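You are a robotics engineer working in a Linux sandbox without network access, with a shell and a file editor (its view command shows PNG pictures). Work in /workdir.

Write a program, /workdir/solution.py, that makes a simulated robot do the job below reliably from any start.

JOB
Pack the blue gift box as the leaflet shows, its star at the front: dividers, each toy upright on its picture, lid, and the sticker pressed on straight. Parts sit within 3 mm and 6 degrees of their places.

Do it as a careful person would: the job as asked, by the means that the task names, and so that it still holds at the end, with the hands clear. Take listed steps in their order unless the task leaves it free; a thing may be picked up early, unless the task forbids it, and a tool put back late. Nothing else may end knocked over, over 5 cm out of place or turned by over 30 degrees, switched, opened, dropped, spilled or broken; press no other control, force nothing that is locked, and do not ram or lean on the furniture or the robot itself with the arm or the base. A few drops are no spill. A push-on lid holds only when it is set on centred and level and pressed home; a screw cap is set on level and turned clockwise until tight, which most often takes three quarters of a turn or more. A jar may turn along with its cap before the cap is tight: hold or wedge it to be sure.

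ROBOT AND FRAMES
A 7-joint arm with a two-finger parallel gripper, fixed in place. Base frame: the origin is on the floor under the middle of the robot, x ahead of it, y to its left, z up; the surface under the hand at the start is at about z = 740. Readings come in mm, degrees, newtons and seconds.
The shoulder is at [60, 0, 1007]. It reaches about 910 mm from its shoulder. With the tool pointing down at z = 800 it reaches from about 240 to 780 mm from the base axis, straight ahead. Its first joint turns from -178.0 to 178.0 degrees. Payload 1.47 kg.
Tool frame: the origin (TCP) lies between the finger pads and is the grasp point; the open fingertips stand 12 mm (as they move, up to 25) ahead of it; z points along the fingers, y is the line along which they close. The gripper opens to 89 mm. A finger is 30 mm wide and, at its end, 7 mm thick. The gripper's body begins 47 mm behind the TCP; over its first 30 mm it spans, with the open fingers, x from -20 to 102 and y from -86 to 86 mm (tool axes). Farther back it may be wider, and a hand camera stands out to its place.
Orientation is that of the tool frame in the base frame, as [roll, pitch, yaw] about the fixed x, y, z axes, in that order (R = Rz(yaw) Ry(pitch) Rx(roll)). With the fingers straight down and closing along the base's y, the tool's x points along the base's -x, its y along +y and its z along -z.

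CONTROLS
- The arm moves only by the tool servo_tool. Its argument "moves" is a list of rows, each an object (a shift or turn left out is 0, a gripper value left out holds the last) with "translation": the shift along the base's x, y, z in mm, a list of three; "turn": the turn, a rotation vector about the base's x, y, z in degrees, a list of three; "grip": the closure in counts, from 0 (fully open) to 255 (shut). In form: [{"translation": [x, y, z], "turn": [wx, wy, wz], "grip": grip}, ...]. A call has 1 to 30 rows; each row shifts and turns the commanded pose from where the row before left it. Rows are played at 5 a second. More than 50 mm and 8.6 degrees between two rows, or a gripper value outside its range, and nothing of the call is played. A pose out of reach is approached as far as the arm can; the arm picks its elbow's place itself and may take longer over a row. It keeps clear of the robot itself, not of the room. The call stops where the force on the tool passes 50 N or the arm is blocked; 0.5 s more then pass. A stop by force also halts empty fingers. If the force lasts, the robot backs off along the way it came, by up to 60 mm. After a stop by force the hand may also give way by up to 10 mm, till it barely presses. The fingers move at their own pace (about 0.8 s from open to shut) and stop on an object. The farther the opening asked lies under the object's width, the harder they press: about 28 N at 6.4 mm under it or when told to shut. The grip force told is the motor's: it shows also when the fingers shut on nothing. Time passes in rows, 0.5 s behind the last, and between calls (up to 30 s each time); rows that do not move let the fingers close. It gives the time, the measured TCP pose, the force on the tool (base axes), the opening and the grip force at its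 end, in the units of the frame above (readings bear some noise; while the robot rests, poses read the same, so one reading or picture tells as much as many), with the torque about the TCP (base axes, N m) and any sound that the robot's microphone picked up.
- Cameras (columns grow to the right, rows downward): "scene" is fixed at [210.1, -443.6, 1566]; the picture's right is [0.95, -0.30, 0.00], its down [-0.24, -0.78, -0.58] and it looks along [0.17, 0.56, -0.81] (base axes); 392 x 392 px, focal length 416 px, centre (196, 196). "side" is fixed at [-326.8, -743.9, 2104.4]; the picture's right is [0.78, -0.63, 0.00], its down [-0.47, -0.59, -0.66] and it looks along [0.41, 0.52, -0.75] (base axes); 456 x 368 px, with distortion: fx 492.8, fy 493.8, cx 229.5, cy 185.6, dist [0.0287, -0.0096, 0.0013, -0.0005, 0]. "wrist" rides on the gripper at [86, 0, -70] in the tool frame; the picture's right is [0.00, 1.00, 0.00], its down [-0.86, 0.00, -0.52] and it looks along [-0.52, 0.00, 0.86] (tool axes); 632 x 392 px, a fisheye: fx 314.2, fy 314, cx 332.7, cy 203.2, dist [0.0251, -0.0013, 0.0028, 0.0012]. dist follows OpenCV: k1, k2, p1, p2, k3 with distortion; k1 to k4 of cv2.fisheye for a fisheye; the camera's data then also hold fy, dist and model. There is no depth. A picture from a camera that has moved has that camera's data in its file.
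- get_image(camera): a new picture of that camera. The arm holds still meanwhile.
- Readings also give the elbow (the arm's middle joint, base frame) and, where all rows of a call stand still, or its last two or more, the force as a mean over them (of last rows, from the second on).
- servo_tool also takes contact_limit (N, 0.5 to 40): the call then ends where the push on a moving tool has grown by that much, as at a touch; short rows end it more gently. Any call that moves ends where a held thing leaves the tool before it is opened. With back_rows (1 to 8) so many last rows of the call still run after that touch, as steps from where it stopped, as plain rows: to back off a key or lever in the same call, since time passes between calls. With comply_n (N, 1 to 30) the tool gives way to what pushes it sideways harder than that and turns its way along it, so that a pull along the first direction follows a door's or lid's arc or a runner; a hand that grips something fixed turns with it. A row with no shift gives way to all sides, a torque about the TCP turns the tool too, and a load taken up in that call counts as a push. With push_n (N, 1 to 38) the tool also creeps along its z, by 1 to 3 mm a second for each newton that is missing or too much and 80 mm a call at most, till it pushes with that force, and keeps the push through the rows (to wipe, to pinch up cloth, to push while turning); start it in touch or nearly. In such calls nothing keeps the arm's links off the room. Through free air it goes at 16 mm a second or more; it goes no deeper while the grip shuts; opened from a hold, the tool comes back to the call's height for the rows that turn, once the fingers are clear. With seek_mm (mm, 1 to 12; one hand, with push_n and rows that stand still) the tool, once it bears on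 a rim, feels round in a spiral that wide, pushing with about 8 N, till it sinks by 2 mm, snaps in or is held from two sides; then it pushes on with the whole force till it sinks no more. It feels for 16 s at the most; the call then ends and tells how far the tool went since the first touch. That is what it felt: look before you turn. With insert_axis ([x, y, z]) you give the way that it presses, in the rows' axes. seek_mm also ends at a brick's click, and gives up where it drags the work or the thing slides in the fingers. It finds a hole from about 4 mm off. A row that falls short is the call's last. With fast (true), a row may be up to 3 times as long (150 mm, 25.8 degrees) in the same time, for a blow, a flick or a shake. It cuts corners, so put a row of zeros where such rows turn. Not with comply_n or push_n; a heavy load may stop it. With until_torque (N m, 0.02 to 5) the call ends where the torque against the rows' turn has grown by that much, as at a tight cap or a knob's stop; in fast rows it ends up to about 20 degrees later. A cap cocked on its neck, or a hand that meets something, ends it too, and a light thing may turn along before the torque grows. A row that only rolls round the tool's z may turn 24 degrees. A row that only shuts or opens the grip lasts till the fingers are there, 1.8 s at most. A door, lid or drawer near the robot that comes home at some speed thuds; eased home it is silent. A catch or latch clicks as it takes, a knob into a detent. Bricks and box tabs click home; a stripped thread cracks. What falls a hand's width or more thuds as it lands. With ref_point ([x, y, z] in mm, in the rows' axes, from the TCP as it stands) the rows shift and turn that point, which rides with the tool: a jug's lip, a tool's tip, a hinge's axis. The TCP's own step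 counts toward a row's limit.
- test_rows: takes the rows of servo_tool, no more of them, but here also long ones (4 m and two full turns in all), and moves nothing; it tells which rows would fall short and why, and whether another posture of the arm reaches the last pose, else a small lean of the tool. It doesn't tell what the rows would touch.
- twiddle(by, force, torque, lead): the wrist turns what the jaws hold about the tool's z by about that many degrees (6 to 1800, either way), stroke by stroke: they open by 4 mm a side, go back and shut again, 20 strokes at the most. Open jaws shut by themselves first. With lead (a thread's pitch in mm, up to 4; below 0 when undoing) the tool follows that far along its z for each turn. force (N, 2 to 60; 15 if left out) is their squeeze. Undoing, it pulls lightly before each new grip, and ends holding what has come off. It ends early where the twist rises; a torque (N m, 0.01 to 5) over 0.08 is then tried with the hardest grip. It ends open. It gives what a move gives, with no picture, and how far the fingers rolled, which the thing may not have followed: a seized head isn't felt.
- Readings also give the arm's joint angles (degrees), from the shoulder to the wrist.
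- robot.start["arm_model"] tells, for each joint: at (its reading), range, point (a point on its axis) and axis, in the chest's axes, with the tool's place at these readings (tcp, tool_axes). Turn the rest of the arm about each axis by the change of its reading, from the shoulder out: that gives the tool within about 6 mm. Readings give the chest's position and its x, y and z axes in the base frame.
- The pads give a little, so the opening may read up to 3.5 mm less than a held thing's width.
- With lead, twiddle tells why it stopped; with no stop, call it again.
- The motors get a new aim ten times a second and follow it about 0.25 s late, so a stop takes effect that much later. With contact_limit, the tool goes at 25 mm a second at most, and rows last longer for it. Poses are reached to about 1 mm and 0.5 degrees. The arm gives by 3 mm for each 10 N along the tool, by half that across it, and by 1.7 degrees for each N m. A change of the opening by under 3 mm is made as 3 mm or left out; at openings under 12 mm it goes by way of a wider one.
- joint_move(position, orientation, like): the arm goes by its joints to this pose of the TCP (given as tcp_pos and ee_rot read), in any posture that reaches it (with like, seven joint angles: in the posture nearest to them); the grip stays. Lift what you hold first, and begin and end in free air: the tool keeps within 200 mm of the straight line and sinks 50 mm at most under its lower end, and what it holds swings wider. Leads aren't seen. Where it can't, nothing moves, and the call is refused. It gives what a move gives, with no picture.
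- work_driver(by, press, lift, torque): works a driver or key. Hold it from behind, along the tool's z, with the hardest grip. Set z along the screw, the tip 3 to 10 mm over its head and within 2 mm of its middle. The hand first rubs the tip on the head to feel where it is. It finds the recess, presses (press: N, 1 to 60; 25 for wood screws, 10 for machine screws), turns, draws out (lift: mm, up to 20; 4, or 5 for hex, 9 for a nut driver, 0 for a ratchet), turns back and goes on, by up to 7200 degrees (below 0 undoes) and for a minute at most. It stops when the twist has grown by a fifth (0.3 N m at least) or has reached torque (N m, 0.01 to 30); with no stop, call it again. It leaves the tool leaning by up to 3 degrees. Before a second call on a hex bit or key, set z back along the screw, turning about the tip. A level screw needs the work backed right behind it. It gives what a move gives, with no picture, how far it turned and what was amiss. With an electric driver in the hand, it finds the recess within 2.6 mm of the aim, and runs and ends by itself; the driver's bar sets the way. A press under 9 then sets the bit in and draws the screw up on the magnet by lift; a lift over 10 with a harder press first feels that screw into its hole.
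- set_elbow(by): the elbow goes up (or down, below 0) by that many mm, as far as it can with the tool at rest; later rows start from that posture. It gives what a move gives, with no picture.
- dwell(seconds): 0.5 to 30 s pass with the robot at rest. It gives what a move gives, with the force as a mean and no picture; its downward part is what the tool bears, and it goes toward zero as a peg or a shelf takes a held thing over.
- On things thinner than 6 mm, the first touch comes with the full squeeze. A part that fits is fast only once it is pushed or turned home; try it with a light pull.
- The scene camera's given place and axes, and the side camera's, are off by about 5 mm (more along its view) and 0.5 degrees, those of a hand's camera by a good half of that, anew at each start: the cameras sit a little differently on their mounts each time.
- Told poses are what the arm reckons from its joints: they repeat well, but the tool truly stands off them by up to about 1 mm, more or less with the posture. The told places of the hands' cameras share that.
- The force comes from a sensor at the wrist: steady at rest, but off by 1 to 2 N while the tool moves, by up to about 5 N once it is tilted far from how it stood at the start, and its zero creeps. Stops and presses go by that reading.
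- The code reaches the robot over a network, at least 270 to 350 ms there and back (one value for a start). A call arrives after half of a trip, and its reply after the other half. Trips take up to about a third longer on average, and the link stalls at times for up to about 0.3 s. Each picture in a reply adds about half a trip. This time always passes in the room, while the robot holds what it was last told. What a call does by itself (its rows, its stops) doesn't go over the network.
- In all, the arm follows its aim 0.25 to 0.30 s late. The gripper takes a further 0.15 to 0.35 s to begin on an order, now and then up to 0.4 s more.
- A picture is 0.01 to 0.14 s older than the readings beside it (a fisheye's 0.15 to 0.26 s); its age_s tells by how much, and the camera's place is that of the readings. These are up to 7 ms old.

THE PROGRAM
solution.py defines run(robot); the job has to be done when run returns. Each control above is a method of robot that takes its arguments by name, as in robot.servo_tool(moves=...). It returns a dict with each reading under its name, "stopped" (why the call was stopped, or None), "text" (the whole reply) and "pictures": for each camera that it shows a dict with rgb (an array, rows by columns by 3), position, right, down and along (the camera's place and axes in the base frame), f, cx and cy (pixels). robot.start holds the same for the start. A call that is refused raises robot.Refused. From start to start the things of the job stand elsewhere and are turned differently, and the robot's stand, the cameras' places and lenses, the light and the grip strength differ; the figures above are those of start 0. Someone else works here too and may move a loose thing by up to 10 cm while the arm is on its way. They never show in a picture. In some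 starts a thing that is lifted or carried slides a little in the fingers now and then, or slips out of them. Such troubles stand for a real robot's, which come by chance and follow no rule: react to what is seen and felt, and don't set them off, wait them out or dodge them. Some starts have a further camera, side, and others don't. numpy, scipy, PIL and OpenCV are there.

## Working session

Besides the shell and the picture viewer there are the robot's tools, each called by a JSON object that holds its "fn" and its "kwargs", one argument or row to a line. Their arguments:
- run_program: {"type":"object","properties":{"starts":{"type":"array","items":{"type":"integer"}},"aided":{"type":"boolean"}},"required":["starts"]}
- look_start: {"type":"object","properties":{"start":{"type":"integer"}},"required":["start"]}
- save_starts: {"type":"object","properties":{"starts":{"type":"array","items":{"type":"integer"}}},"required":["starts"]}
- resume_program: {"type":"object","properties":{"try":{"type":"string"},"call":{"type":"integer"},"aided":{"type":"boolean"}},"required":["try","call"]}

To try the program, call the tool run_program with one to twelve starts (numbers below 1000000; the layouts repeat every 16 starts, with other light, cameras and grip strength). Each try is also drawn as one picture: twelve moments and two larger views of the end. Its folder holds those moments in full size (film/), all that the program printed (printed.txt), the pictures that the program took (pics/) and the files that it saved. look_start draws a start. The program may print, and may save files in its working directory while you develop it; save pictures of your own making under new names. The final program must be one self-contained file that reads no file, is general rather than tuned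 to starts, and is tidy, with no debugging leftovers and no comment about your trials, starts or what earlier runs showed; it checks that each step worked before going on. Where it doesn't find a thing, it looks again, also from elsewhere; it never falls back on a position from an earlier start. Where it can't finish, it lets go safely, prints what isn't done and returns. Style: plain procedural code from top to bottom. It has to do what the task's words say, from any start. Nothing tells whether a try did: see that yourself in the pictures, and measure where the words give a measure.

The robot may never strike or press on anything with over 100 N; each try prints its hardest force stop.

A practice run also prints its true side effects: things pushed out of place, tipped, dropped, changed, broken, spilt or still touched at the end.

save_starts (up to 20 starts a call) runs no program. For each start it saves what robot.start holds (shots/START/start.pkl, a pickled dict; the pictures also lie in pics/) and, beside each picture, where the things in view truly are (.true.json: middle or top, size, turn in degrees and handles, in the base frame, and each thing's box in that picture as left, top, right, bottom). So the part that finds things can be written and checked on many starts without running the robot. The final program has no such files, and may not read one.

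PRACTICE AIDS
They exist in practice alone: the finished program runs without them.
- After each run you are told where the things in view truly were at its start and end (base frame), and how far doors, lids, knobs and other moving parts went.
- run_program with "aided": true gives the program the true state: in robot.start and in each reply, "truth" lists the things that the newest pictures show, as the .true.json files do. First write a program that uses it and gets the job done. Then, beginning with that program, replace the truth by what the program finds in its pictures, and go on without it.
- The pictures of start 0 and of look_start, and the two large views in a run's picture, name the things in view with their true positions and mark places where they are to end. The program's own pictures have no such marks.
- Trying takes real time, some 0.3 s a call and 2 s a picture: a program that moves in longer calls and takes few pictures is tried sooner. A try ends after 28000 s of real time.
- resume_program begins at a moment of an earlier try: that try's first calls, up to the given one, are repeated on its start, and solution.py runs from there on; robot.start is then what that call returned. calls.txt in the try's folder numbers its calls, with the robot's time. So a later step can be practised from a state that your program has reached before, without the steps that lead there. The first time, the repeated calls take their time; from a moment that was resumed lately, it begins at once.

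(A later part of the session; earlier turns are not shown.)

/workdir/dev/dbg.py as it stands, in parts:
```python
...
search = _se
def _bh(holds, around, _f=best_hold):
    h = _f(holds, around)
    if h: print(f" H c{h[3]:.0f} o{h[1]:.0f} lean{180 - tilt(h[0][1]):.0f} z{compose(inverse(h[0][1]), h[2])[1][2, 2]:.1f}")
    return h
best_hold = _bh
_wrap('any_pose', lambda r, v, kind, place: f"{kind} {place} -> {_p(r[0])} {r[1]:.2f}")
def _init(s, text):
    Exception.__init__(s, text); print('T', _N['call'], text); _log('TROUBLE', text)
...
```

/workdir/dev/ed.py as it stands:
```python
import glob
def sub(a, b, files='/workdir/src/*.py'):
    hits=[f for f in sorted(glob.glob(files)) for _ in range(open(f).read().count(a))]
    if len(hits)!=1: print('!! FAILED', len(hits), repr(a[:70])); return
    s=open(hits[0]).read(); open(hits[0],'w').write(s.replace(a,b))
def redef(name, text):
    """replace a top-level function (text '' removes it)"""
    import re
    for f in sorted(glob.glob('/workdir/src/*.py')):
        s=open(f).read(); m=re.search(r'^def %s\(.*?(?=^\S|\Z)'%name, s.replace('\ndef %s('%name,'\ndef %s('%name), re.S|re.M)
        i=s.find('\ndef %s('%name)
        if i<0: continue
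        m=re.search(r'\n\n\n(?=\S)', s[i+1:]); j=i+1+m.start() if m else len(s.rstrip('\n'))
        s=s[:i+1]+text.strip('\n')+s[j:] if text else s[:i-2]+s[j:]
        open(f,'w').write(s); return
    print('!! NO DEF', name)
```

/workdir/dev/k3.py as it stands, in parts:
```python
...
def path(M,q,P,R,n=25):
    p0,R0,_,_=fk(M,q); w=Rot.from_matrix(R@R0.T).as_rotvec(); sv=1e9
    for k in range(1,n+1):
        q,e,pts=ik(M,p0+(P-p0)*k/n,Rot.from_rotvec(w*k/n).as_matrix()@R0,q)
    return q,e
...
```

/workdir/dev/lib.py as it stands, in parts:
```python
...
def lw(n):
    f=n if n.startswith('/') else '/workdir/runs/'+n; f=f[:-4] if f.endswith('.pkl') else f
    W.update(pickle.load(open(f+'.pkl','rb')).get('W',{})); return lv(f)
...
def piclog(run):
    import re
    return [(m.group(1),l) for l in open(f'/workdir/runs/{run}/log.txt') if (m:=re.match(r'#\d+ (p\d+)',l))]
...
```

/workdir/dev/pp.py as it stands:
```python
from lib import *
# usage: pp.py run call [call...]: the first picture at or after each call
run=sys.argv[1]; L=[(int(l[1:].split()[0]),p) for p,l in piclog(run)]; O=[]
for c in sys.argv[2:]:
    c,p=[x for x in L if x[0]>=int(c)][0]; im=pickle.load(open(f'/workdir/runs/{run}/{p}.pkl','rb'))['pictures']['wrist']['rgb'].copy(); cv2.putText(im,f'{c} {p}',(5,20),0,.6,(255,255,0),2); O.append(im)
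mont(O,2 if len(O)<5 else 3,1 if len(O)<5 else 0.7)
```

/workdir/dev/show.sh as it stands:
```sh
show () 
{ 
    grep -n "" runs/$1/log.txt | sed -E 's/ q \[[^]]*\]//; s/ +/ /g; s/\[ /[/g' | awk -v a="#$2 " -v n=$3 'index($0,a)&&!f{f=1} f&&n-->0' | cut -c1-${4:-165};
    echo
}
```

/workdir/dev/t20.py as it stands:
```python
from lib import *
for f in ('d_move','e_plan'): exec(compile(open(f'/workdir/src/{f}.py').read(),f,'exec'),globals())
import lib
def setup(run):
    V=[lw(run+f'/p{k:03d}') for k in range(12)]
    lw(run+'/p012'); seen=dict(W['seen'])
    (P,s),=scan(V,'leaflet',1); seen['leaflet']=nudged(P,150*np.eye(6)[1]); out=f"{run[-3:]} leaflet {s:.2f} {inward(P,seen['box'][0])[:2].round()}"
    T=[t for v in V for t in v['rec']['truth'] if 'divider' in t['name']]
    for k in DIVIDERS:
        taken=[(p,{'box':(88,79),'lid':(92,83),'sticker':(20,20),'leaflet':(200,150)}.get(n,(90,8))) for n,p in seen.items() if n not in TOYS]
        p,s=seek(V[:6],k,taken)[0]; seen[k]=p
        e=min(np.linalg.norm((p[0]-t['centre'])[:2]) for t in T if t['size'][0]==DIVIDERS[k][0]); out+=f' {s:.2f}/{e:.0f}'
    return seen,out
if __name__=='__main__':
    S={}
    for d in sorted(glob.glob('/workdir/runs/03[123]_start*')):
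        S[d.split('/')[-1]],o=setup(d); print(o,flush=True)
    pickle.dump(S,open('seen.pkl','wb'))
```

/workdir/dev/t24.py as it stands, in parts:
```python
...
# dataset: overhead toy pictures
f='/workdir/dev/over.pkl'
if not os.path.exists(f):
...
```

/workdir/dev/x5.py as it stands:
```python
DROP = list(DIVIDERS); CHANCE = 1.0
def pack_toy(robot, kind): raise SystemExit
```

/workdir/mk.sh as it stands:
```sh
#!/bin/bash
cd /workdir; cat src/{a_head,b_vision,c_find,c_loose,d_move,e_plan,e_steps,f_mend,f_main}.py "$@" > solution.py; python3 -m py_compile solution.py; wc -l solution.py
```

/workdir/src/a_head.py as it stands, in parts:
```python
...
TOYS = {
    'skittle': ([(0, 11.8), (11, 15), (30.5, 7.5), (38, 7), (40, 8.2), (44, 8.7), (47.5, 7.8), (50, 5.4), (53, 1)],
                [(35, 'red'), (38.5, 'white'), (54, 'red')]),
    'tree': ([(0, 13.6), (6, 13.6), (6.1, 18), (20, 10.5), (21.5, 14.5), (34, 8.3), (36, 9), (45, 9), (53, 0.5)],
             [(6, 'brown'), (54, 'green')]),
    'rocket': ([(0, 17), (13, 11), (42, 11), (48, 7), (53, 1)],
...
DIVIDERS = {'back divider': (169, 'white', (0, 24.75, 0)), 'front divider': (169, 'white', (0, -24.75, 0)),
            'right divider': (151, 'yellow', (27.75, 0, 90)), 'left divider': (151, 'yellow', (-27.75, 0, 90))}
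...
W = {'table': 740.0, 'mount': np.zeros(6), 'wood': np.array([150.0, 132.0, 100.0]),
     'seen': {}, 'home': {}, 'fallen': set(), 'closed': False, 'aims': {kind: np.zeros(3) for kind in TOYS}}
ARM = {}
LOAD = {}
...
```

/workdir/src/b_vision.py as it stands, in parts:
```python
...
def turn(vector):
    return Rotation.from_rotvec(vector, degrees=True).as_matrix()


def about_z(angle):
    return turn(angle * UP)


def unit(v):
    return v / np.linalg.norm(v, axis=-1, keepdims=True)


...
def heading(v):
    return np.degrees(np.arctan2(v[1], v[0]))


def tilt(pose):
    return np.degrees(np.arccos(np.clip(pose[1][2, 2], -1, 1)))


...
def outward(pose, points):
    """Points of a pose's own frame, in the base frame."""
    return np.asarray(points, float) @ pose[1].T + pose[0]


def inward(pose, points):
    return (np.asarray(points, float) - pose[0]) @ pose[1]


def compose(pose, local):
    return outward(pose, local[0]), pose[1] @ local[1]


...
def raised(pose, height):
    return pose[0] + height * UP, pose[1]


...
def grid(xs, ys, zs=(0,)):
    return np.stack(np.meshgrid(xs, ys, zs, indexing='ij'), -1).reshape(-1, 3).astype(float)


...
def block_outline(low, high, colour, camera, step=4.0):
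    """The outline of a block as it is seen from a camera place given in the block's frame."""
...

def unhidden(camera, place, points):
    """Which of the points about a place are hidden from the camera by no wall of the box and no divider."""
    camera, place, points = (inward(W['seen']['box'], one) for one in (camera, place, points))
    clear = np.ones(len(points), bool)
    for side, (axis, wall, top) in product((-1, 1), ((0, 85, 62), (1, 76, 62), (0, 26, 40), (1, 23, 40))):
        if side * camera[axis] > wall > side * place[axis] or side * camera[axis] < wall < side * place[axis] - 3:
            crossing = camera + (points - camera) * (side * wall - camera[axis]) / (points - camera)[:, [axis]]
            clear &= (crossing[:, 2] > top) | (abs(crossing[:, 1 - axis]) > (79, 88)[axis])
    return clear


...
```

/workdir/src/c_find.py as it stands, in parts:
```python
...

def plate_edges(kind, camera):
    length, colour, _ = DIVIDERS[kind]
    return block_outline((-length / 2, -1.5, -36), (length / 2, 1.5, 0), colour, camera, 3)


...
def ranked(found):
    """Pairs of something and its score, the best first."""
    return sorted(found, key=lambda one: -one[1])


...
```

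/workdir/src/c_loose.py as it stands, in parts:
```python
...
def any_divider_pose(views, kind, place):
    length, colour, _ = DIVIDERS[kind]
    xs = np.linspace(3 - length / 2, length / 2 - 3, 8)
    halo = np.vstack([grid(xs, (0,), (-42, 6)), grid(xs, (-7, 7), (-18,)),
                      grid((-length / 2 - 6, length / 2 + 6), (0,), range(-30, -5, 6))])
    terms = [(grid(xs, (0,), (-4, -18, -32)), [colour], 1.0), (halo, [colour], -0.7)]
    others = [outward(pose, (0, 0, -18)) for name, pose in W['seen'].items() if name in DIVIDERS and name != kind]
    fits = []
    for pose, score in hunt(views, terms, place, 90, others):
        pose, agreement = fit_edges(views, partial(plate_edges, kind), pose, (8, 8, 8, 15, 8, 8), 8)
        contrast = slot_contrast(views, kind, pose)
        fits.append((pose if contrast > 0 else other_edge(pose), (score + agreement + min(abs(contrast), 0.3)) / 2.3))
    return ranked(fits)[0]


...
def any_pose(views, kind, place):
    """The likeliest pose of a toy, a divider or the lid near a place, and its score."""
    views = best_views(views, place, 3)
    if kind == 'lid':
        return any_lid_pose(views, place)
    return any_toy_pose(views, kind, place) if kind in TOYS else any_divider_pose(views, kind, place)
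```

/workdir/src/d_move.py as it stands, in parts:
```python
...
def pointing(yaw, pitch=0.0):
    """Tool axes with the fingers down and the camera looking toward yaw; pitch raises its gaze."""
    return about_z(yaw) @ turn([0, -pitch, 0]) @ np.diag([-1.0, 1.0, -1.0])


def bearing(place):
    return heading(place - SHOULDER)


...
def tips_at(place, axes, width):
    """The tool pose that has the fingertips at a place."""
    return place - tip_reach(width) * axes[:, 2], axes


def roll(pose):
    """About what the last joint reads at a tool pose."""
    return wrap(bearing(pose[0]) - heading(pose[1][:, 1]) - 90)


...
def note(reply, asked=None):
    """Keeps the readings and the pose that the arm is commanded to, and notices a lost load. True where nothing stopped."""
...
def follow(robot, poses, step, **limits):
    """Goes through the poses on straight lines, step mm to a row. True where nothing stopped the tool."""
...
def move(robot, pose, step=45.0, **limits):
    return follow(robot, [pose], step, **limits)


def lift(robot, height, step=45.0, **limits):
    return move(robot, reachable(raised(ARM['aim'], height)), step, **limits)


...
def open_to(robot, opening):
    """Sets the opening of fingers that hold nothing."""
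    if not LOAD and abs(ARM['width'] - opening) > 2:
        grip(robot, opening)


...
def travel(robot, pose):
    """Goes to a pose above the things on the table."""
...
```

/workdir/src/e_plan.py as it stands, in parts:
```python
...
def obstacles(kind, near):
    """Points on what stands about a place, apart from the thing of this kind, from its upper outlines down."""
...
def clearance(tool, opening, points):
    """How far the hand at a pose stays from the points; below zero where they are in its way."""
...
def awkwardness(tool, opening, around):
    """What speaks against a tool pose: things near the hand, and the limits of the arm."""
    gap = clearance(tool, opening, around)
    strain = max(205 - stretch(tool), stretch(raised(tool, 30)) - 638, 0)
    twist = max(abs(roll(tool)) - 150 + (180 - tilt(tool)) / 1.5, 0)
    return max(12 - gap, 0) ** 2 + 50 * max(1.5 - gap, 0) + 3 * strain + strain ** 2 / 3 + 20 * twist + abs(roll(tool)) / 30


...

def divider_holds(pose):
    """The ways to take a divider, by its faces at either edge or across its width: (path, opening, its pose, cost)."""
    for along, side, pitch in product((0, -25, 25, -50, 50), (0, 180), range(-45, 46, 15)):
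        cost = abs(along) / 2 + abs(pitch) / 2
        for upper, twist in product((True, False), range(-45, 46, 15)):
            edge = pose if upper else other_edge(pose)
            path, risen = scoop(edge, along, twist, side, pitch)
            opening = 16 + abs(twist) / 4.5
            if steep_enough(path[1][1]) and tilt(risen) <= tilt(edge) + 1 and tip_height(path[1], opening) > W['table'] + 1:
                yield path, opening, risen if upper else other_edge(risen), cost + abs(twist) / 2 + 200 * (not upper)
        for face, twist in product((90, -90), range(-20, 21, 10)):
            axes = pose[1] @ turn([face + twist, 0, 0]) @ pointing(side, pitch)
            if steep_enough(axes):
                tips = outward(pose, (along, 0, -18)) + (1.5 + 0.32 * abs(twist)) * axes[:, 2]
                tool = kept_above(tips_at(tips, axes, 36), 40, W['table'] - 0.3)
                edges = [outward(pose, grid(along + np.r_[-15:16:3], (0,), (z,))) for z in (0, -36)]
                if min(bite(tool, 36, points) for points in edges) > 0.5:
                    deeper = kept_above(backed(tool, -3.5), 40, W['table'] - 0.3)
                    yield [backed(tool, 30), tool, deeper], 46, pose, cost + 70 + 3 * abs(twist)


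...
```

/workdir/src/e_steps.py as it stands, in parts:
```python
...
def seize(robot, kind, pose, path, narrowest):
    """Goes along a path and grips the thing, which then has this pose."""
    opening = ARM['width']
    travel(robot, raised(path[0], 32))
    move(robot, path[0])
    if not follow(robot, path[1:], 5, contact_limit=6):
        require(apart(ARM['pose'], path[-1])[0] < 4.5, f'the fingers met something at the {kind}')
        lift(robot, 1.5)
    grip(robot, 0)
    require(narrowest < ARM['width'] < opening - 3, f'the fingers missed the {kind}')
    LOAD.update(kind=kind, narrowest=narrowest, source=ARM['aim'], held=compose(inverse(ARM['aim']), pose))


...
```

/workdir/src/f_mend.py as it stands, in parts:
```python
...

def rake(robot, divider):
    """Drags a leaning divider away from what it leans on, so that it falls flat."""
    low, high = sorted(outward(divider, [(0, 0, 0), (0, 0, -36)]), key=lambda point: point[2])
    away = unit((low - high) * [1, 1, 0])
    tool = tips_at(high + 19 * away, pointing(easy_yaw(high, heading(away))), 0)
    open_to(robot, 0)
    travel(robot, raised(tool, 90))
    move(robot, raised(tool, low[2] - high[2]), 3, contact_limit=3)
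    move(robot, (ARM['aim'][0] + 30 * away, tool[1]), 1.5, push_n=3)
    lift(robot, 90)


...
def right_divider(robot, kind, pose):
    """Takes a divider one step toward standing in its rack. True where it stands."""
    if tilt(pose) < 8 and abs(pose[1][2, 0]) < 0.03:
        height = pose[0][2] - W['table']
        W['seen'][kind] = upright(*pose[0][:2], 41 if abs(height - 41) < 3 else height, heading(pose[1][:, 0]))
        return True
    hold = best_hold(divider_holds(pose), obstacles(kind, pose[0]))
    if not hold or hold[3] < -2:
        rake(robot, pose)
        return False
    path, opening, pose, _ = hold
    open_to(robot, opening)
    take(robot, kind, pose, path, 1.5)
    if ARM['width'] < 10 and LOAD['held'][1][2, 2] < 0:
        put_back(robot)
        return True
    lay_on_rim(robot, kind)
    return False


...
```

```bash
cd /workdir/dev; cat > /tmp/e1.py <<'EOF'
import sys; sys.path.insert(0,'/workdir/dev')
from ed import *
redef('unhidden', '''
def unhidden(camera, places, points, kind, margin):
    """Which points, seen at or about places, no wall of the box and no divider of another kind hides from a camera."""
    screens = [(compose(W['seen']['box'], (about_z(yaw) @ [0, aside, 62], about_z(yaw))), length, 62)
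               for yaw, aside, length in ((0, 76, 176), (90, 85, 158), (180, 76, 176), (270, 85, 158))]
    screens += [(pose, DIVIDERS[name][0], 36) for name, pose in W['seen'].items() if name in DIVIDERS and name != kind]
    clear = np.ones(len(points), bool)
    for pose, length, height in screens:
        source, ends, aims = (inward(pose, one) for one in (camera, places, points))
        x, _, z = (source + (aims - source) * source[1] / (source[1] - aims[:, [1]])).T
        behind = ends[..., 1] * np.sign(source[1]) < margin
        clear &= ~behind | (abs(x) > length / 2 + margin) | (abs(z + height / 2) > height / 2 + margin)
    return clear
''')
sub("unhidden(camera, place, points)\n", "unhidden(camera, place, points, None, 0)\n")
redef('plate_edges', '''
def plate_edges(kind, pose, camera):
    """The outline of a divider that lies at about this pose, as far as nothing hides it."""
    length, colour, _ = DIVIDERS[kind]
    rows = block_outline((-length / 2, -1.5, -36), (length / 2, 1.5, 0), colour, camera, 2)
    points = outward(pose, rows[:, :3])
    return rows[unhidden(outward(pose, camera), points, points, kind, 4) | (np.arange(len(rows)) == 0)]
''')
sub("partial(plate_edges, kind), pose,", "partial(plate_edges, kind, pose), pose,")
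EOF
python3 /tmp/e1.py; cat > t31.py <<'EOF'
from lib import *
for f in ('d_move','e_plan','e_steps','f_mend'): exec(compile(open(f'/workdir/src/{f}.py').read(),f,'exec'))
import re
def closeups(run):
    L=piclog(run); idx=[p for p,l in L if 'views_about<search' in l]
    return [idx[i:i+3] for i in range(0,len(idx)-2,3)]
if __name__=='__main__':
  for run,kind in (('037_start226','front divider'),('036_start226','back divider')):
    for ps in closeups(run)[::8]:
        V=[lw(f'{run}/{p}') for p in ps]
        t=[t for t in V[0]['rec']['truth'] if 'long div' in t['name'] and t['tilt']>20][0]
        t0=time.time(); P,s=any_pose(V,kind,np.array(t['centre']))
        print(run,ps[0],outward(P,(0,0,-18))-t['centre'],f"tilt {tilt(P):.0f} true {t['tilt']} s {s:.2f}",t['foot_top_z'], f'{time.time()-t0:.0f}s')
EOF
python3 t31.py; python3 t21.py d
```

```text
037_start226 p024 [ 0.39  0.09 -0.78] tilt 83 true 81 s 0.81 [754.0, 763.0] 3s
037_start226 p074 [-0.09  0.53  0.67] tilt 79 true 82 s 0.80 [754.0, 763.0] 3s
037_start226 p124 [-1.1   0.39  4.74] tilt 68 true 83 s 0.69 [754.0, 762.0] 4s
037_start226 p176 [ 0.62 -0.53  0.34] tilt 83 true 83 s 0.82 [754.0, 762.0] 3s
036_start226 p025 [ 0.29  0.36 -0.  ] tilt 78 true 80 s 0.85 [754.0, 763.0] 3s
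036_start226 p075 [0.04 0.21 0.86] tilt 80 true 83 s 0.84 [754.0, 762.0] 4s
036_start226 p125 [1.23 0.71 3.69] tilt 70 true 83 s 0.81 [754.0, 762.0] 3s
036_start226 p177 [0.66 0.52 3.83] tilt 69 true 83 s 0.81 [754.0, 762.0] 4s
206 long  64 e 2 c  16.0 open 19 lean 47 roll -64 stretch 411 tip 43.2 held z [-0. -0. -1.] at [ 0.  7. 13.] 4s
206 long  60 e 1 c  26.6 open 16 lean 53 roll 114 stretch 415 tip 37.5 held z [-0.3 -0.  -1. ] at [-3.  0. 14.] 4s
206 short 85 e 1 c  13.0 open 46 lean 11 roll -32 stretch 476 tip 4.7 held z [-0. -1. -0.] at [ 24. -18.  17.] 4s
206 short 59 e 1 c  11.7 open 16 lean 39 roll 22 stretch 544 tip 65.9 held z [ 0.5 -0.  -0.9] at [27.  0. 28.] 4s
207 long  46 e 1 c   3.8 open 23 lean 16 roll -37 stretch 468 tip 11.7 held z [-0.  0. -1.] at [-25. -14.   9.] 4s
207 long  47 e 1 c   7.4 open 23 lean 14 roll -37 stretch 454 tip 17.3 held z [-0. -0. -1.] at [-50. -14.   9.] 4s
207 short 14 e 2 c  23.9 open 16 lean 14 roll 11 stretch 287 tip 38.1 held z [-0.  0. -1.] at [ 0. -0. 14.] 3s
207 short 23 e 66 c  10.7 open 46 lean 28 roll 11 stretch 209 tip 0.3 held z [-0. -1. -0.] at [ 47. -18.  38.] 4s
208 long  0 e 137 c  25.7 open 46 lean 4 roll -19 stretch 477 tip -0.3 held z [-0.  -0.9 -0.3] at [  0. -17.  11.] 4s
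208 long  0 e 1 c  24.6 open 16 lean 1 roll -58 stretch 379 tip 85.9 held z [ 0.  0. -1.] at [-0.  0. 14.] 4s
208 short 93 e 1 c  24.1 open 46 lean 11 roll -37 stretch 377 tip 4.8 held z [ 0.  1. -0.] at [25. 18. 23.] 4s
208 short 107 e 34 c  23.5 open 46 lean 10 roll -36 stretch 373 tip 5.3 held z [ 0.  1. -0.] at [25. 18. 23.] 4s
209 long  58 e 1 c  11.1 open 19 lean 44 roll -44 stretch 595 tip 38.8 held z [ 0.  0. -1.] at [-0. -7. 13.] 4s
209 short 98 e 0 c  11.5 open 46 lean 10 roll 15 stretch 328 tip 27.5 held z [ 0.  1. -0.] at [24. 18. 30.] 4s
209 short 81 e 1 c  15.6 open 46 lean 13 roll -17 stretch 283 tip 5.8 held z [ 0.  1. -0.] at [25. 18. 23.] 4s
210 short 90 e 1 c   1.6 open 46 lean 2 roll -23 stretch 511 tip 19.1 held z [ 0.  1. -0.] at [50. 18. 23.] 4s
211 long  38 e 1 c  24.0 open 16 lean 38 roll -62 stretch 472 tip 63.4 held z [ 0.  0. -1.] at [ 0. -0. 14.] 4s
211 long  0 e 122 c  26.5 open 46 lean 10 roll -31 stretch 520 tip -0.1 held z [-0.  1. -0.] at [ 0. 18. 23.] 4s
211 short 1 e 1 c  21.5 open 16 lean 1 roll -16 stretch 538 tip 38.6 held z [ 0.  0. -1.] at [ 0.  0. 14.] 3s
211 short 90 e 29 c  -0.8 open 46 lean 16 roll -19 stretch 422 tip 9.7 held z [ 0. -1. -0.] at [ 48. -18.  36.] 4s
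```

```bash
cd /workdir/dev; cat > /tmp/e1.py <<'EOF'
import sys; sys.path.insert(0,'/workdir/dev')
from ed import *
sub("'seen': {}, 'home': {}, 'fallen': set(), 'closed': False, 'aims': {kind: np.zeros(3) for kind in TOYS}}",
    "'seen': {}, 'home': {}, 'fallen': set(), 'failed': [], 'closed': False,\n     'aims': {kind: np.zeros(3) for kind in TOYS}}")
sub('''    return max(12 - gap, 0) ** 2 + 50 * max(1.5 - gap, 0) + 3 * strain + strain ** 2 / 3 + 20 * twist + abs(roll(tool)) / 30
''', '''    failures = sum(abs(place - tool[0]).max() < 12 and abs(axes - tool[1]).max() < 0.3 for place, axes in W['failed'])
    return (max(12 - gap, 0) ** 2 + 50 * max(1.5 - gap, 0) + 3 * strain + strain ** 2 / 3 + 20 * twist
            + abs(roll(tool)) / 30 + 80 * failures)
''')
sub('''"""What speaks against a tool pose: things near the hand, and the limits of the arm."""''', '''"""What speaks against a tool pose: things near the hand, the limits of the arm, and grasps that failed there."""''')
sub('''    move(robot, path[0])
    if not follow(robot, path[1:], 5, contact_limit=6):''', '''    move(robot, path[0])
    W['failed'].append(path[1])
    if not follow(robot, path[1:], 5, contact_limit=6):''')
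sub('''f'the fingers missed the {kind}')
''', '''f'the fingers missed the {kind}')
    W['failed'].clear()
''')
sub("def divider_holds(pose):", "def divider_holds(kind, pose):")
sub('''    for along, side, pitch in product((0, -25, 25, -50, 50), (0, 180), range(-45, 46, 15)):
        cost = abs(along) / 2 + abs(pitch) / 2
''', '''    for along, side, pitch in product(np.linspace(-1, 1, 7) * (DIVIDERS[kind][0] / 2 - 10), (0, 180), range(-45, 46, 15)):
        cost = abs(along) / 2 + abs(pitch) / 2
''')
sub('''    hold = best_hold(divider_holds(pose), obstacles(kind, pose[0]))
    if not hold or hold[3] < -2:
''', '''    hold = best_hold(divider_holds(kind, pose), obstacles(kind, pose[0]))
    if (not hold or hold[3] < 1.5) and shove(robot, kind, pose):
        return False
    if not hold or hold[3] < -2:
''')
sub('''def rake(robot, divider):''', '''def shove(robot, kind, pose):
    """Pushes a divider along its length. False, with nothing done, where that would not make room for a hold."""
    around = obstacles(kind, pose[0])
    options = []
    for side in (-1, 1):
        way = unit(side * pose[1][:, 0] * [1, 1, 0])
        hold = best_hold(divider_holds(kind, (pose[0] + 27 * way, pose[1])), around)
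        end = outward(pose, grid((-side * DIVIDERS[kind][0] / 2,), (0,), (0, -12, -18, -24, -36)))
        for spot, yaw in product(end[1:-1], (0, 180)):
            tips = np.append(spot[:2], max(end[:, 2].min() - 2, W['table'] + 0.5))
            path = [tips_at(tips + along * way, pointing(heading(way) + yaw), 0) for along in (-22, 12)]
            if hold and min(hold[3], *(clearance(tool, 0, around) for tool in path)) > 1.5:
                options.append((path, -awkwardness(hold[0][1], hold[1], around) - awkwardness(path[1], 0, around)))
    if options:
        start, finish = ranked(options)[0][0]
        open_to(robot, 0)
        travel(robot, raised(start, 80))
        move(robot, raised(start, 40))
        move(robot, start, 5, contact_limit=4)
        move(robot, (ARM['aim'][0] + finish[0] - start[0], start[1]), 3, contact_limit=6)
        lift(robot, 80)
    return bool(options)


def rake(robot, divider):''')
EOF
python3 /tmp/e1.py
cat > drop.py <<'EOF'


# ======== practice: forced drops
_DONE = set(); EARLY = 0.3
def _rng(robot):
    if 'rng' not in globals(): globals()['rng'] = np.random.default_rng(int(robot.start['pictures']['wrist']['rgb'].sum()))
def take(robot, kind, pose, path, narrowest, _f=take):
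    _rng(robot)
    if kind in _DONE or kind not in DROP or kind in W['fallen'] or rng.uniform() > EARLY: return _f(robot, kind, pose, path, narrowest)
    _DONE.add(kind)
    if rng.uniform() > CHANCE: return _f(robot, kind, pose, path, narrowest)
    seize(robot, kind, pose, path, narrowest); lift(robot, rng.uniform(25, 70), 8)
    move(robot, (ARM['aim'][0] + rng.normal(0, 2, 3), turn(np.append(rng.normal(0, 4, 2), 0)) @ ARM['aim'][1]))
    robot.servo_tool(moves=[{'translation': [0, 0, 6], 'grip': 60}] * 5)
    print('DROP early', kind)
    note(robot.servo_tool(moves=[{'grip': 255}]))
def carry(robot, pose, _f=carry):
    kind = LOAD['kind']
    _rng(robot)
    if kind in _DONE or kind not in DROP or kind in W['fallen'] or kind == 'sticker': return _f(robot, pose)
    _DONE.add(kind)
    if rng.uniform() > CHANCE: return _f(robot, pose)
    start = ARM['aim']; part = rng.uniform(0.05, 1.0) ** 0.8
    spin = bearing(pose[0]) - bearing(start[0]) - roll(pose) + roll(start)
    rel = Rotation.from_matrix(about_z(-spin) @ pose[1] @ start[1].T).as_rotvec(degrees=True)
    mid = start[0] + part * (pose[0] - start[0]), turn(np.append(rng.normal(0, 8 if kind in TOYS else 2, 2), 0)) @ about_z(spin * part) @ turn(rel * part) @ start[1]
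    d = unit(pose[0] - start[0]) * 20
    _f(robot, (mid[0] - 3 * d, mid[1]))
    robot.servo_tool(moves=[{'translation': d.tolist(), 'grip': 60}] * 5)
    print('DROP', kind, round(part, 2))
    note(robot.servo_tool(moves=[{'grip': 255}]))
EOF
cat >> dbg.py <<'EOF'
EOF
python3 - <<'EOF'
import sys; sys.path.insert(0,'/workdir/dev')
from ed import *
sub('''def _init(s, text):''', '''for _n in ('shove', 'rake', 'lay_on_rim', 'put_back'):
    def _g(*a, _f=globals()[_n], _n=_n):
        print(' ', _n, _N['call'], end=' '); r = _f(*a); print('' if r is None else r); return r
    globals()[_n] = _g
def _init(s, text):''', '/workdir/dev/dbg.py')
sub('''def _bh(holds, around, _f=best_hold):
    h = _f(holds, around)
    if h:''', '''def _bh(holds, around, _f=best_hold):
    h = _f(holds, around)
    if h and sys._getframe(1).f_code.co_name != 'shove':''', '/workdir/dev/dbg.py')
EOF
cd ..; ./mk.sh dev/drop.py dev/x5.py dev/dbg.py
```

```text
1891 solution.py
```

{"fn": "run_program", "kwargs": {
  "starts": [226,228,229,230],
  "aided": true
}}

```text
start 226: the program ran to its end; ended at 2316 s after 1028 calls; force stops 0; side effects: none; picture: runs/038_start226/film.png
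truly, at the start (base frame, mm): toy gift box middle [251.0, 545.0, 771.0], turned -51.0 degrees; long divider middle [14.0, 604.0, 763.0], turned -48.0 degrees; short divider middle [-11.0, 582.0, 763.0], turned -48.0 degrees; long divider middle [65.0, 650.0, 763.0], turned -48.0 degrees; short divider middle [39.0, 627.0, 763.0], turned -48.0 degrees; wooden skittle middle [481.0, 356.0, 766.0], turned 91.0 degrees; wooden tree middle [306.0, 380.0, 766.0], turned -129.0 degrees; wooden rocket middle [424.0, 163.0, 766.0], turned -35.0 degrees; wooden bell middle [421.0, 558.0, 766.0], turned -173.0 degrees; wooden lighthouse middle [311.0, 671.0, 766.0], turned -41.0 degrees; wooden toadstool middle [479.0, 261.0, 766.0], turned 160.0 degrees; wooden drum middle [376.0, 477.0, 763.0], turned -106.0 degrees; wooden cupcake middle [340.0, 301.0, 766.0], turned 135.0 degrees; wooden tower middle [510.0, 153.0, 766.0], turned 159.0 degrees; ribboned lid middle [153.0, 749.0, 762.0], turned -48.0 degrees; gift sticker middle [517.0, 441.0, 816.0], turned -75.0 degrees
truly, at the end (base frame, mm): toy gift box middle [231.0, 561.0, 771.0], turned -49.0 degrees; long divider middle [14.0, 604.0, 763.0], turned -47.0 degrees; short divider middle [-11.0, 581.0, 763.0], turned -47.0 degrees; long divider middle [150.0, 572.0, 803.0], turned -84.0 degrees; short divider middle [39.0, 627.0, 763.0], turned -47.0 degrees; wooden skittle middle [481.0, 356.0, 766.0], turned 91.0 degrees; wooden tree middle [306.0, 380.0, 766.0], turned -129.0 degrees; wooden rocket middle [424.0, 163.0, 766.0], turned -35.0 degrees; wooden bell middle [421.0, 558.0, 766.0], turned -173.0 degrees; wooden lighthouse middle [311.0, 671.0, 766.0], turned -41.0 degrees; wooden toadstool middle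 [479.0, 261.0, 766.0], turned 160.0 degrees; wooden drum middle [376.0, 477.0, 763.0], turned -106.0 degrees; wooden cupcake middle [340.0, 301.0, 766.0], turned 135.0 degrees; wooden tower middle [510.0, 153.0, 766.0], turned 159.0 degrees; ribboned lid middle [153.0, 749.0, 762.0], turned -48.0 degrees; gift sticker middle [517.0, 441.0, 816.0], turned -75.0 degrees
DROP back divider 0.94
T 58 the back divider slipped out of the fingers
S 212 back divider box z19 t31 e123 t28
 H c-10 o26 lean20 z-1.0
  shove 212 False
  rake 212 
S 364 back divider box z59 t28 e1 t28
 H c13 o16 lean28 z-1.0
  put_back 371 T 376 the back divider met something as it was set down
S 539 back divider box z41 t96 e73 t28
 H c7 o26 lean41 z1.0
T 545 the fingers met something at the back divider
S 701 back divider box z37 t84 e87 t90
 H c-8 o46 lean26 z0.3
  shove 701 False
  rake 701 
S 853 back divider box z44 t91 e1 t90
 H c17 o46 lean26 z-0.0
  lay_on_rim 862 
S 892 back divider box z65 t90 e2 t90
 H c12 o26 lean47 z-1.0
  put_back 901 T 906 the back divider met something as it was set down
S 946 back divider box z65 t91 e1 t90
 H c13 o26 lean47 z-1.0
  put_back 955 T 959 the back divider met something as it was set down
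S 997 back divider box z65 t90 e2 t90
 H c13 o26 lean47 z-1.0
  put_back 1006 T 1011 the back divider met something as it was set down
Not done: dividers, toys, lid, sticker, because the back divider met something as it was set down.
cpu 499 pics 239

start 228: the program ran to its end; ended at 835 s after 430 calls; force stops 0; side effects: none; picture: runs/038_start228/film.png
truly, at the start (base frame, mm): toy gift box middle [227.0, 522.0, 771.0], turned -51.0 degrees; long divider middle [-33.0, 567.0, 763.0], turned -40.0 degrees; short divider middle [-55.0, 541.0, 763.0], turned -40.0 degrees; long divider middle [11.0, 619.0, 763.0], turned -40.0 degrees; short divider middle [-11.0, 593.0, 763.0], turned -40.0 degrees; wooden skittle middle [398.0, 259.0, 766.0], turned 41.0 degrees; wooden tree middle [201.0, 360.0, 766.0], turned 143.0 degrees; wooden rocket middle [337.0, 158.0, 766.0], turned -87.0 degrees; wooden bell middle [121.0, 334.0, 766.0], turned -147.0 degrees; wooden lighthouse middle [333.0, 437.0, 766.0], turned -168.0 degrees; wooden toadstool middle [560.0, 287.0, 766.0], turned -120.0 degrees; wooden drum middle [97.0, 414.0, 763.0], turned 8.0 degrees; wooden cupcake middle [402.0, 525.0, 766.0], turned -117.0 degrees; wooden tower middle [209.0, 270.0, 766.0], turned 5.0 degrees; ribboned lid middle [106.0, 723.0, 762.0], turned -127.0 degrees; gift sticker middle [482.0, 404.0, 816.0], turned -51.0 degrees
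truly, at the end (base frame, mm): toy gift box middle [225.0, 513.0, 771.0], turned -50.0 degrees; long divider middle [243.0, 528.0, 762.0], turned -50.0 degrees; short divider middle [242.0, 491.0, 762.0], turned -140.0 degrees; long divider middle [206.0, 497.0, 762.0], turned -50.0 degrees; short divider middle [207.0, 534.0, 762.0], turned -140.0 degrees; wooden skittle middle [398.0, 259.0, 766.0], turned 41.0 degrees; wooden tree middle [201.0, 360.0, 766.0], turned 143.0 degrees; wooden rocket middle [337.0, 158.0, 766.0], turned -87.0 degrees; wooden bell middle [121.0, 334.0, 766.0], turned -147.0 degrees; wooden lighthouse middle [333.0, 437.0, 766.0], turned -168.0 degrees; wooden toadstool middle [560.0, 287.0, 766.0], turned -120.0 degrees; wooden drum middle [97.0, 414.0, 763.0], turned 8.0 degrees; wooden cupcake middle [402.0, 525.0, 766.0], turned -117.0 degrees; wooden tower middle [209.0, 270.0, 766.0], turned 5.0 degrees; ribboned lid middle [106.0, 723.0, 762.0], turned -127.0 degrees; gift sticker middle [482.0, 404.0, 816.0], turned -51.0 degrees
DROP early back divider
T 59 the back divider slipped out of the fingers
DROP front divider 0.6
T 106 the front divider slipped out of the fingers
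S 138 front divider  z59 t31 e1 t31
 H c34 o16 lean31 z-1.0
  put_back 147 T 151 the front divider met something as it was set down
S 187 front divider  z60 t32 e2 t32
 H c32 o16 lean32 z-1.0
  put_back 196 
DROP early right divider
T 247 the right divider slipped out of the fingers
T 309 the right divider would not go in
DROP left divider 0.86
T 366 the left divider slipped out of the fingers
S 398 left divider box z81 t0 e2 t0
cpu 115 pics 70

start 229: the program ran to its end; ended at 1702 s after 786 calls; force stops 0; side effects: none; picture: runs/038_start229/film.png
truly, at the start (base frame, mm): toy gift box middle [467.0, 298.0, 771.0], turned 27.0 degrees; long divider middle [336.0, 545.0, 763.0], turned -82.0 degrees; short divider middle [303.0, 541.0, 763.0], turned -82.0 degrees; long divider middle [404.0, 555.0, 763.0], turned -82.0 degrees; short divider middle [370.0, 550.0, 763.0], turned -82.0 degrees; wooden skittle middle [311.0, 49.0, 766.0], turned -20.0 degrees; wooden tree middle [563.0, 131.0, 766.0], turned 25.0 degrees; wooden rocket middle [424.0, -237.0, 766.0], turned 57.0 degrees; wooden bell middle [440.0, -128.0, 766.0], turned 49.0 degrees; wooden lighthouse middle [408.0, -48.0, 766.0], turned -63.0 degrees; wooden toadstool middle [353.0, -79.0, 766.0], turned 5.0 degrees; wooden drum middle [401.0, 49.0, 763.0], turned 157.0 degrees; wooden cupcake middle [302.0, 319.0, 766.0], turned 172.0 degrees; wooden tower middle [611.0, -121.0, 766.0], turned -111.0 degrees; ribboned lid middle [550.0, 531.0, 762.0], turned 85.0 degrees; gift sticker middle [509.0, 1.0, 816.0], turned -77.0 degrees
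truly, at the end (base frame, mm): toy gift box middle [466.0, 296.0, 771.0], turned 26.0 degrees; long divider middle [456.0, 318.0, 762.0], turned -154.0 degrees; short divider middle [441.0, 284.0, 762.0], turned -64.0 degrees; long divider middle [477.0, 274.0, 762.0], turned -154.0 degrees; short divider middle [491.0, 308.0, 762.0], turned -64.0 degrees; wooden skittle middle [311.0, 49.0, 766.0], turned -20.0 degrees; wooden tree middle [563.0, 131.0, 766.0], turned 25.0 degrees; wooden rocket middle [424.0, -237.0, 766.0], turned 57.0 degrees; wooden bell middle [440.0, -128.0, 766.0], turned 49.0 degrees; wooden lighthouse middle [408.0, -48.0, 766.0], turned -63.0 degrees; wooden toadstool middle [353.0, -79.0, 766.0], turned 5.0 degrees; wooden drum middle [401.0, 49.0, 763.0], turned 157.0 degrees; wooden cupcake middle [302.0, 319.0, 766.0], turned 172.0 degrees; wooden tower middle [611.0, -121.0, 766.0], turned -111.0 degrees; ribboned lid middle [550.0, 531.0, 762.0], turned 85.0 degrees; gift sticker middle [509.0, 1.0, 816.0], turned -77.0 degrees
DROP back divider 1.0
T 55 the back divider slipped out of the fingers
S 87 back divider box z68 t7 e2 t7
 H c11 o16 lean7 z-1.0
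  put_back 96 
DROP early front divider
T 149 the front divider slipped out of the fingers
S 180 front divider  z12 t126 e2 t123
 H c12 o26 lean9 z1.0
T 187 the fingers missed the front divider
S 218 front divider  z11 t119 e2 t115
 H c8 o46 lean17 z0.3
  lay_on_rim 227 
S 257 front divider box z64 t90 e1 t90
 H c8 o26 lean47 z-1.0
  put_back 266 T 270 the front divider met something as it was set down
S 307 front divider box z64 t91 e2 t90
 H c9 o26 lean48 z-1.0
  put_back 316 T 320 the front divider met something as it was set down
S 357 front divider box z64 t90 e2 t90
 H c9 o26 lean52 z-0.9
  put_back 366 T 370 the front divider met something as it was set down
S 407 front divider box z64 t90 e1 t90
 H c4 o26 lean47 z-1.0
  put_back 416 
DROP right divider 0.94
T 468 the right divider slipped out of the fingers
S 500 right divider box z62 t33 e1 t34
 H c18 o16 lean33 z-1.0
  put_back 507 T 511 the right divider met something as it was set down
S 549 right divider box z60 t33 e1 t34
 H c17 o16 lean33 z-1.0
  put_back 556 T 561 the right divider met something as it was set down
S 599 right divider box z61 t34 e2 t34
 H c18 o16 lean34 z-1.0
  put_back 606 
DROP left divider 0.78
T 660 the left divider slipped out of the fingers
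S 692 left divider  z68 t18 e1 t18
 H c20 o16 lean18 z-1.0
  put_back 699 T 703 the left divider met something as it was set down
S 741 left divider  z67 t18 e1 t18
 H c19 o16 lean18 z-1.0
  put_back 748 
cpu 291 pics 125

start 230: the program ran to its end; ended at 3667 s after 1653 calls; force stops 0; side effects: none; picture: runs/038_start230/film.png
truly, at the start (base frame, mm): toy gift box middle [519.0, 231.0, 771.0], turned 179.0 degrees; long divider middle [394.0, 547.0, 763.0], turned -96.0 degrees; short divider middle [360.0, 551.0, 763.0], turned -96.0 degrees; long divider middle [461.0, 540.0, 763.0], turned -96.0 degrees; short divider middle [428.0, 543.0, 763.0], turned -96.0 degrees; wooden skittle middle [498.0, 93.0, 766.0], turned 59.0 degrees; wooden tree middle [448.0, -113.0, 766.0], turned 117.0 degrees; wooden rocket middle [654.0, 242.0, 766.0], turned -61.0 degrees; wooden bell middle [365.0, 170.0, 766.0], turned -152.0 degrees; wooden lighthouse middle [625.0, -72.0, 766.0], turned -131.0 degrees; wooden toadstool middle [387.0, 339.0, 766.0], turned 131.0 degrees; wooden drum middle [418.0, 33.0, 763.0], turned 119.0 degrees; wooden cupcake middle [529.0, 372.0, 766.0], turned 85.0 degrees; wooden tower middle [355.0, 37.0, 766.0], turned 40.0 degrees; ribboned lid middle [592.0, 531.0, 762.0], turned -87.0 degrees; gift sticker middle [621.0, 28.0, 816.0], turned -88.0 degrees
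truly, at the end (base frame, mm): toy gift box middle [572.0, 240.0, 771.0], turned 179.0 degrees; long divider middle [571.0, 216.0, 762.0], turned 179.0 degrees; short divider middle [358.0, 551.0, 763.0], turned -95.0 degrees; long divider middle [510.0, 326.0, 758.0], turned 179.0 degrees; short divider middle [426.0, 544.0, 763.0], turned -95.0 degrees; wooden skittle middle [498.0, 93.0, 766.0], turned 59.0 degrees; wooden tree middle [448.0, -113.0, 766.0], turned 117.0 degrees; wooden rocket middle [677.0, 242.0, 766.0], turned -64.0 degrees; wooden bell middle [365.0, 170.0, 766.0], turned -152.0 degrees; wooden lighthouse middle [625.0, -72.0, 766.0], turned -131.0 degrees; wooden toadstool middle [387.0, 339.0, 766.0], turned 131.0 degrees; wooden drum middle [418.0, 33.0, 763.0], turned 119.0 degrees; wooden cupcake middle [529.0, 372.0, 766.0], turned 85.0 degrees; wooden tower middle [355.0, 37.0, 766.0], turned 40.0 degrees; ribboned lid middle [592.0, 531.0, 762.0], turned -87.0 degrees; gift sticker middle [621.0, 28.0, 816.0], turned -88.0 degrees
DROP back divider 0.24
T 58 the back divider slipped out of the fingers
S 90 back divider  z19 t80 e0 t80
 H c12 o46 lean12 z-0.0
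  lay_on_rim 99 
S 129 back divider box z64 t90 e1 t90
 H c11 o26 lean47 z-1.0
  put_back 138 T 142 the back divider met something as it was set down
S 179 back divider box z64 t90 e1 t90
 H c11 o26 lean47 z-1.0
  put_back 188 T 193 the back divider met something as it was set down
S 230 back divider box z64 t90 e1 t90
 H c11 o26 lean47 z-1.0
  put_back 239 
DROP front divider 0.91
T 291 the front divider slipped out of the fingers
S 457 front divider box z18 t147 e81 t0
 H c-3 o23 lean30 z0.9
  shove 457 False
  rake 457 
S 621 front divider  z78 t89 e218 t0
 H c-2 o46 lean44 z-0.0
  shove 621 False
  rake 621 
S 771 front divider  z78 t90 e227 t0
 H c-8 o46 lean45 z-0.0
  shove 771 False
  rake 771 
S 908 front divider box z46 t75 e56 t14
 H c-1 o46 lean16 z-0.0
  shove 908 False
T 914 the fingers met something at the front divider
S 1068 front divider box z4 t93 e43 t0
 H c8 o46 lean3 z-0.0
T 1075 the fingers missed the front divider
S 1243 front divider  z6 t170 e158 t0
 H c-18 o16 lean10 z1.0
  shove 1243 False
  rake 1243 
S 1381 front divider box z41 t94 e73 t0
 H c9 o26 lean41 z1.0
T 1388 the fingers missed the front divider
S 1531 front divider box z40 t91 e76 t0
 H c6 o26 lean46 z1.0
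T 1538 the fingers missed the front divider
! 1641 move<travel<views_about None 930 1: the arm was blocked (arm ne
T 1641 the arm met something on its way
! 1643 move<lift<let_go None 930 2: the arm was blocked (arm ne
! 1644 move<lift<let_go None 930 1: the arm was blocked (arm ne
Not done: dividers, toys, lid, sticker, because the arm met something on its way.
cpu 683 pics 397
```

```bash
cd /workdir; source dev/show.sh; show 038_start230 129 32 175; grep -n -E "any_pose|^#.*search<" runs/038_start230/log.txt | sed -E 's/ +/ /g; s/\[ /[/g' | awk -F: '$1>400' | grep any_pose | head -24 | cut -c1-150
```

```text
161:#129 p028 views_about<search<recover 
162: any_pose back divider [478.8 259.5 804.1] -> [478.9 259.5 803.7] [90.4 0.1 44.9] 0.68
163: #130 306s grip<open_to<right_divider [473.5, 272.2, 897.9] F [-0.1, 0.3, 0.2] w 25.5
164: #131 307s move<lift<travel [473.0, 272.1, 929.1] F [-0.4, 0.4, -0.2] w 25.5
165: #132 309s swing<travel<seize [495.9, 234.3, 929.7] F [-0.4, 0.7, 0.0] w 25.5
166: #133 311s move<travel<seize [495.0, 234.2, 873.6] F [0.0, 0.5, 0.2] w 25.5
167: #134 312s move<seize<take [495.8, 234.1, 840.9] F [0.3, 0.5, -0.1] w 25.5
168: #135 315s seize<take<take [472.6, 256.5, 837.0] F [0.0, 0.4, 0.2] w 25.5
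169: #136 317s grip<seize<take [473.3, 256.7, 838.8] F [0.1, 0.4, 3.5] w 3.7
170: #137 319s move<lift<take [472.6, 256.6, 867.3] F [-0.3, 0.5, -0.1] w 3.1
171: #138 320s move<lift<take [472.8, 255.8, 919.1] F [0.0, 0.5, 0.0] w 2.7
172: #139 324s carry<carry<travel [391.9, 540.8, 918.2] F [-0.2, 0.2, -0.1] w 2.7
173: #140 325s move<travel<set_down [392.4, 541.9, 878.6] F [-0.2, 0.7, 0.5] w 2.7
174: #141 326s move<set_down<put_back [392.1, 541.3, 852.0] F [-0.1, 0.5, 0.2] w 2.7
175: #142 331s move<sink<set_down [392.5, 540.9, 807.3] F [-0.3, 0.5, 0.2] w 2.7 STOP 19: the force on the tool changed b
176: sink 14.7
177:TROUBLE the back divider met something as it was set down
178: #143 334s move<lift<free_hand [392.7, 541.1, 913.8] F [-0.1, 0.5, 0.0] w 2.7
179: #144 338s carry<carry<travel [472.2, 256.9, 913.9] F [-0.5, 0.7, -0.1] w 2.7
180: #145 339s move<travel<free_hand [472.8, 256.7, 914.0] F [-0.3, 0.4, 0.1] w 2.7
181: #146 344s move<sink<free_hand [472.7, 256.0, 843.7] F [-0.2, 0.6, 0.3] w 2.7
182: #147 347s move<sink<free_hand [474.1, 255.9, 839.5] F [-0.1, 0.2, 1.3] w 3.1 STOP 7: the force on the tool changed by
183: sink 1.9
184: #148 348s grip<open_to<let_go [472.8, 255.8, 839.6] F [-0.2, 0.9, 0.5] w 12.9
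185: #149 350s move<lift<let_go [472.2, 256.4, 867.8] F [-0.3, 0.5, 0.3] w 12.9
186: #150 351s move<lift<let_go [472.8, 256.4, 917.9] F [-0.4, 0.7, 0.4] w 12.9
187: #151 352s grip<open_to<locate [473.0, 256.5, 917.8] F [-0.2, 0.5, 0.4] w 20.1
188: #152 355s swing<travel<locate [392.6, 541.9, 929.6] F [-0.4, 0.7, 0.4] w 20.1
189: #153 356s move<travel<locate [392.9, 541.5, 878.6] F [-0.2, 0.4, 0.6] w 20.1
190:#154 p029 locate<fit_divider 
191: refit back divider None d None q 0.00 TRUE [461.0, 540.0, 763.0] -96.0 tilt 0
192: #155 359s grip<open_to<locate [392.8, 541.2, 878.6] F [-0.2, 0.7, 0.5] w 88.7

408: any_pose front divider [535.4 -88.3 854.3] -> [623.6 3.6 806.9] [155.6 33.4 68. ] 0.45
421: any_pose front divider [545.3 -148.7 808.6] -> [464.7 -240.8 809.1] [-33.5 -40.1 1.1] 0.26
441: any_pose front divider [681. 249. 780.7] -> [683.9 227.8 830.4] [-15. 56.2 4. ] 0.36
442: any_pose front divider [399. 330. 780.7] -> [490.3 241.9 820.9] [-56.4 16.7 -69.1] 0.33
443: any_pose front divider [520.4 243.2 765.7] -> [525.3 240. 745.2] [-94.2 2. 90.8] 0.40
456: any_pose front divider [525.3 240. 745.2] -> [454.1 241.3 743.1] [146.6 -0. 90. ] 0.50
469: any_pose front divider [683.9 227.8 830.4] -> [747.1 188.8 816.7] [-83.6 -56.9 -7.3] 0.42
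482: any_pose front divider [490.3 241.9 820.9] -> [564.4 237.9 742.9] [-94.8 -2.1 -89.2] 0.38
503: any_pose front divider [318. 411. 780.7] -> [201.1 296.7 802.6] [-122.7 -45.2 22.4] 0.23
504: any_pose front divider [699. 285. 780.7] -> [699.2 242.4 782.3] [160. 32.3 80.1] 0.34
505: any_pose front divider [520.4 243.2 765.7] -> [513.4 234. 766.6] [-81.3 -23.4 -81.1] 0.29
518: any_pose front divider [699.2 242.4 782.3] -> [743.9 193.2 817.3] [-90.5 -60. -1.9] 0.44
531: any_pose front divider [513.4 234. 766.6] -> [528.2 239.1 742.4] [-91.3 3. 90.7] 0.36
544: any_pose front divider [201.1 296.7 802.6] -> [60.2 334. 787.3] [-23.1 9.8 61. ] 0.21
564: any_pose front divider [612. -186. 780.7] -> [482.4 -156.7 817.1] [104.6 27.8 -64.8] 0.37
565: any_pose front divider [492. -195. 780.7] -> [498.2 -111.1 847.9] [-44.9 18. -24.1] 0.47
566: any_pose front divider [454.1 241.3 743.1] -> [556.5 237.3 737.1] [-100.7 1.8 90.4] 0.39
578: any_pose front divider [498.2 -111.1 847.9] -> [492.9 -228.4 813.9] [-31.8 -38.9 8.6] 0.35
591: any_pose front divider [556.5 237.3 737.1] -> [556.7 237.8 743.7] [-87.3 1.9 90.9] 0.38
604: any_pose front divider [482.4 -156.7 817.1] -> [496.9 -250.2 774.2] [-3.4 -0.1 0.7] 0.37
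624: any_pose front divider [681. 249. 780.7] -> [795. 188.4 795.2] [-95.7 31.1 -9.1] 0.42
625: any_pose front divider [396. 324. 780.7] -> [515. 315.1 766. ] [12.2 1.1 -1.7] 0.58
626: any_pose front divider [454.1 241.3 743.1] -> [553.1 239.3 745.8] [-92.4 1.2 90.8] 0.41
639: any_pose front divider [515. 315.1 766. ] -> [537.2 227.2 744.2] [88.4 0. 89.1] 0.33
```

```bash
cd /workdir/dev; python3 pp.py 038_start230 297 301 305 308 312 316
```

```text
(no output)
```

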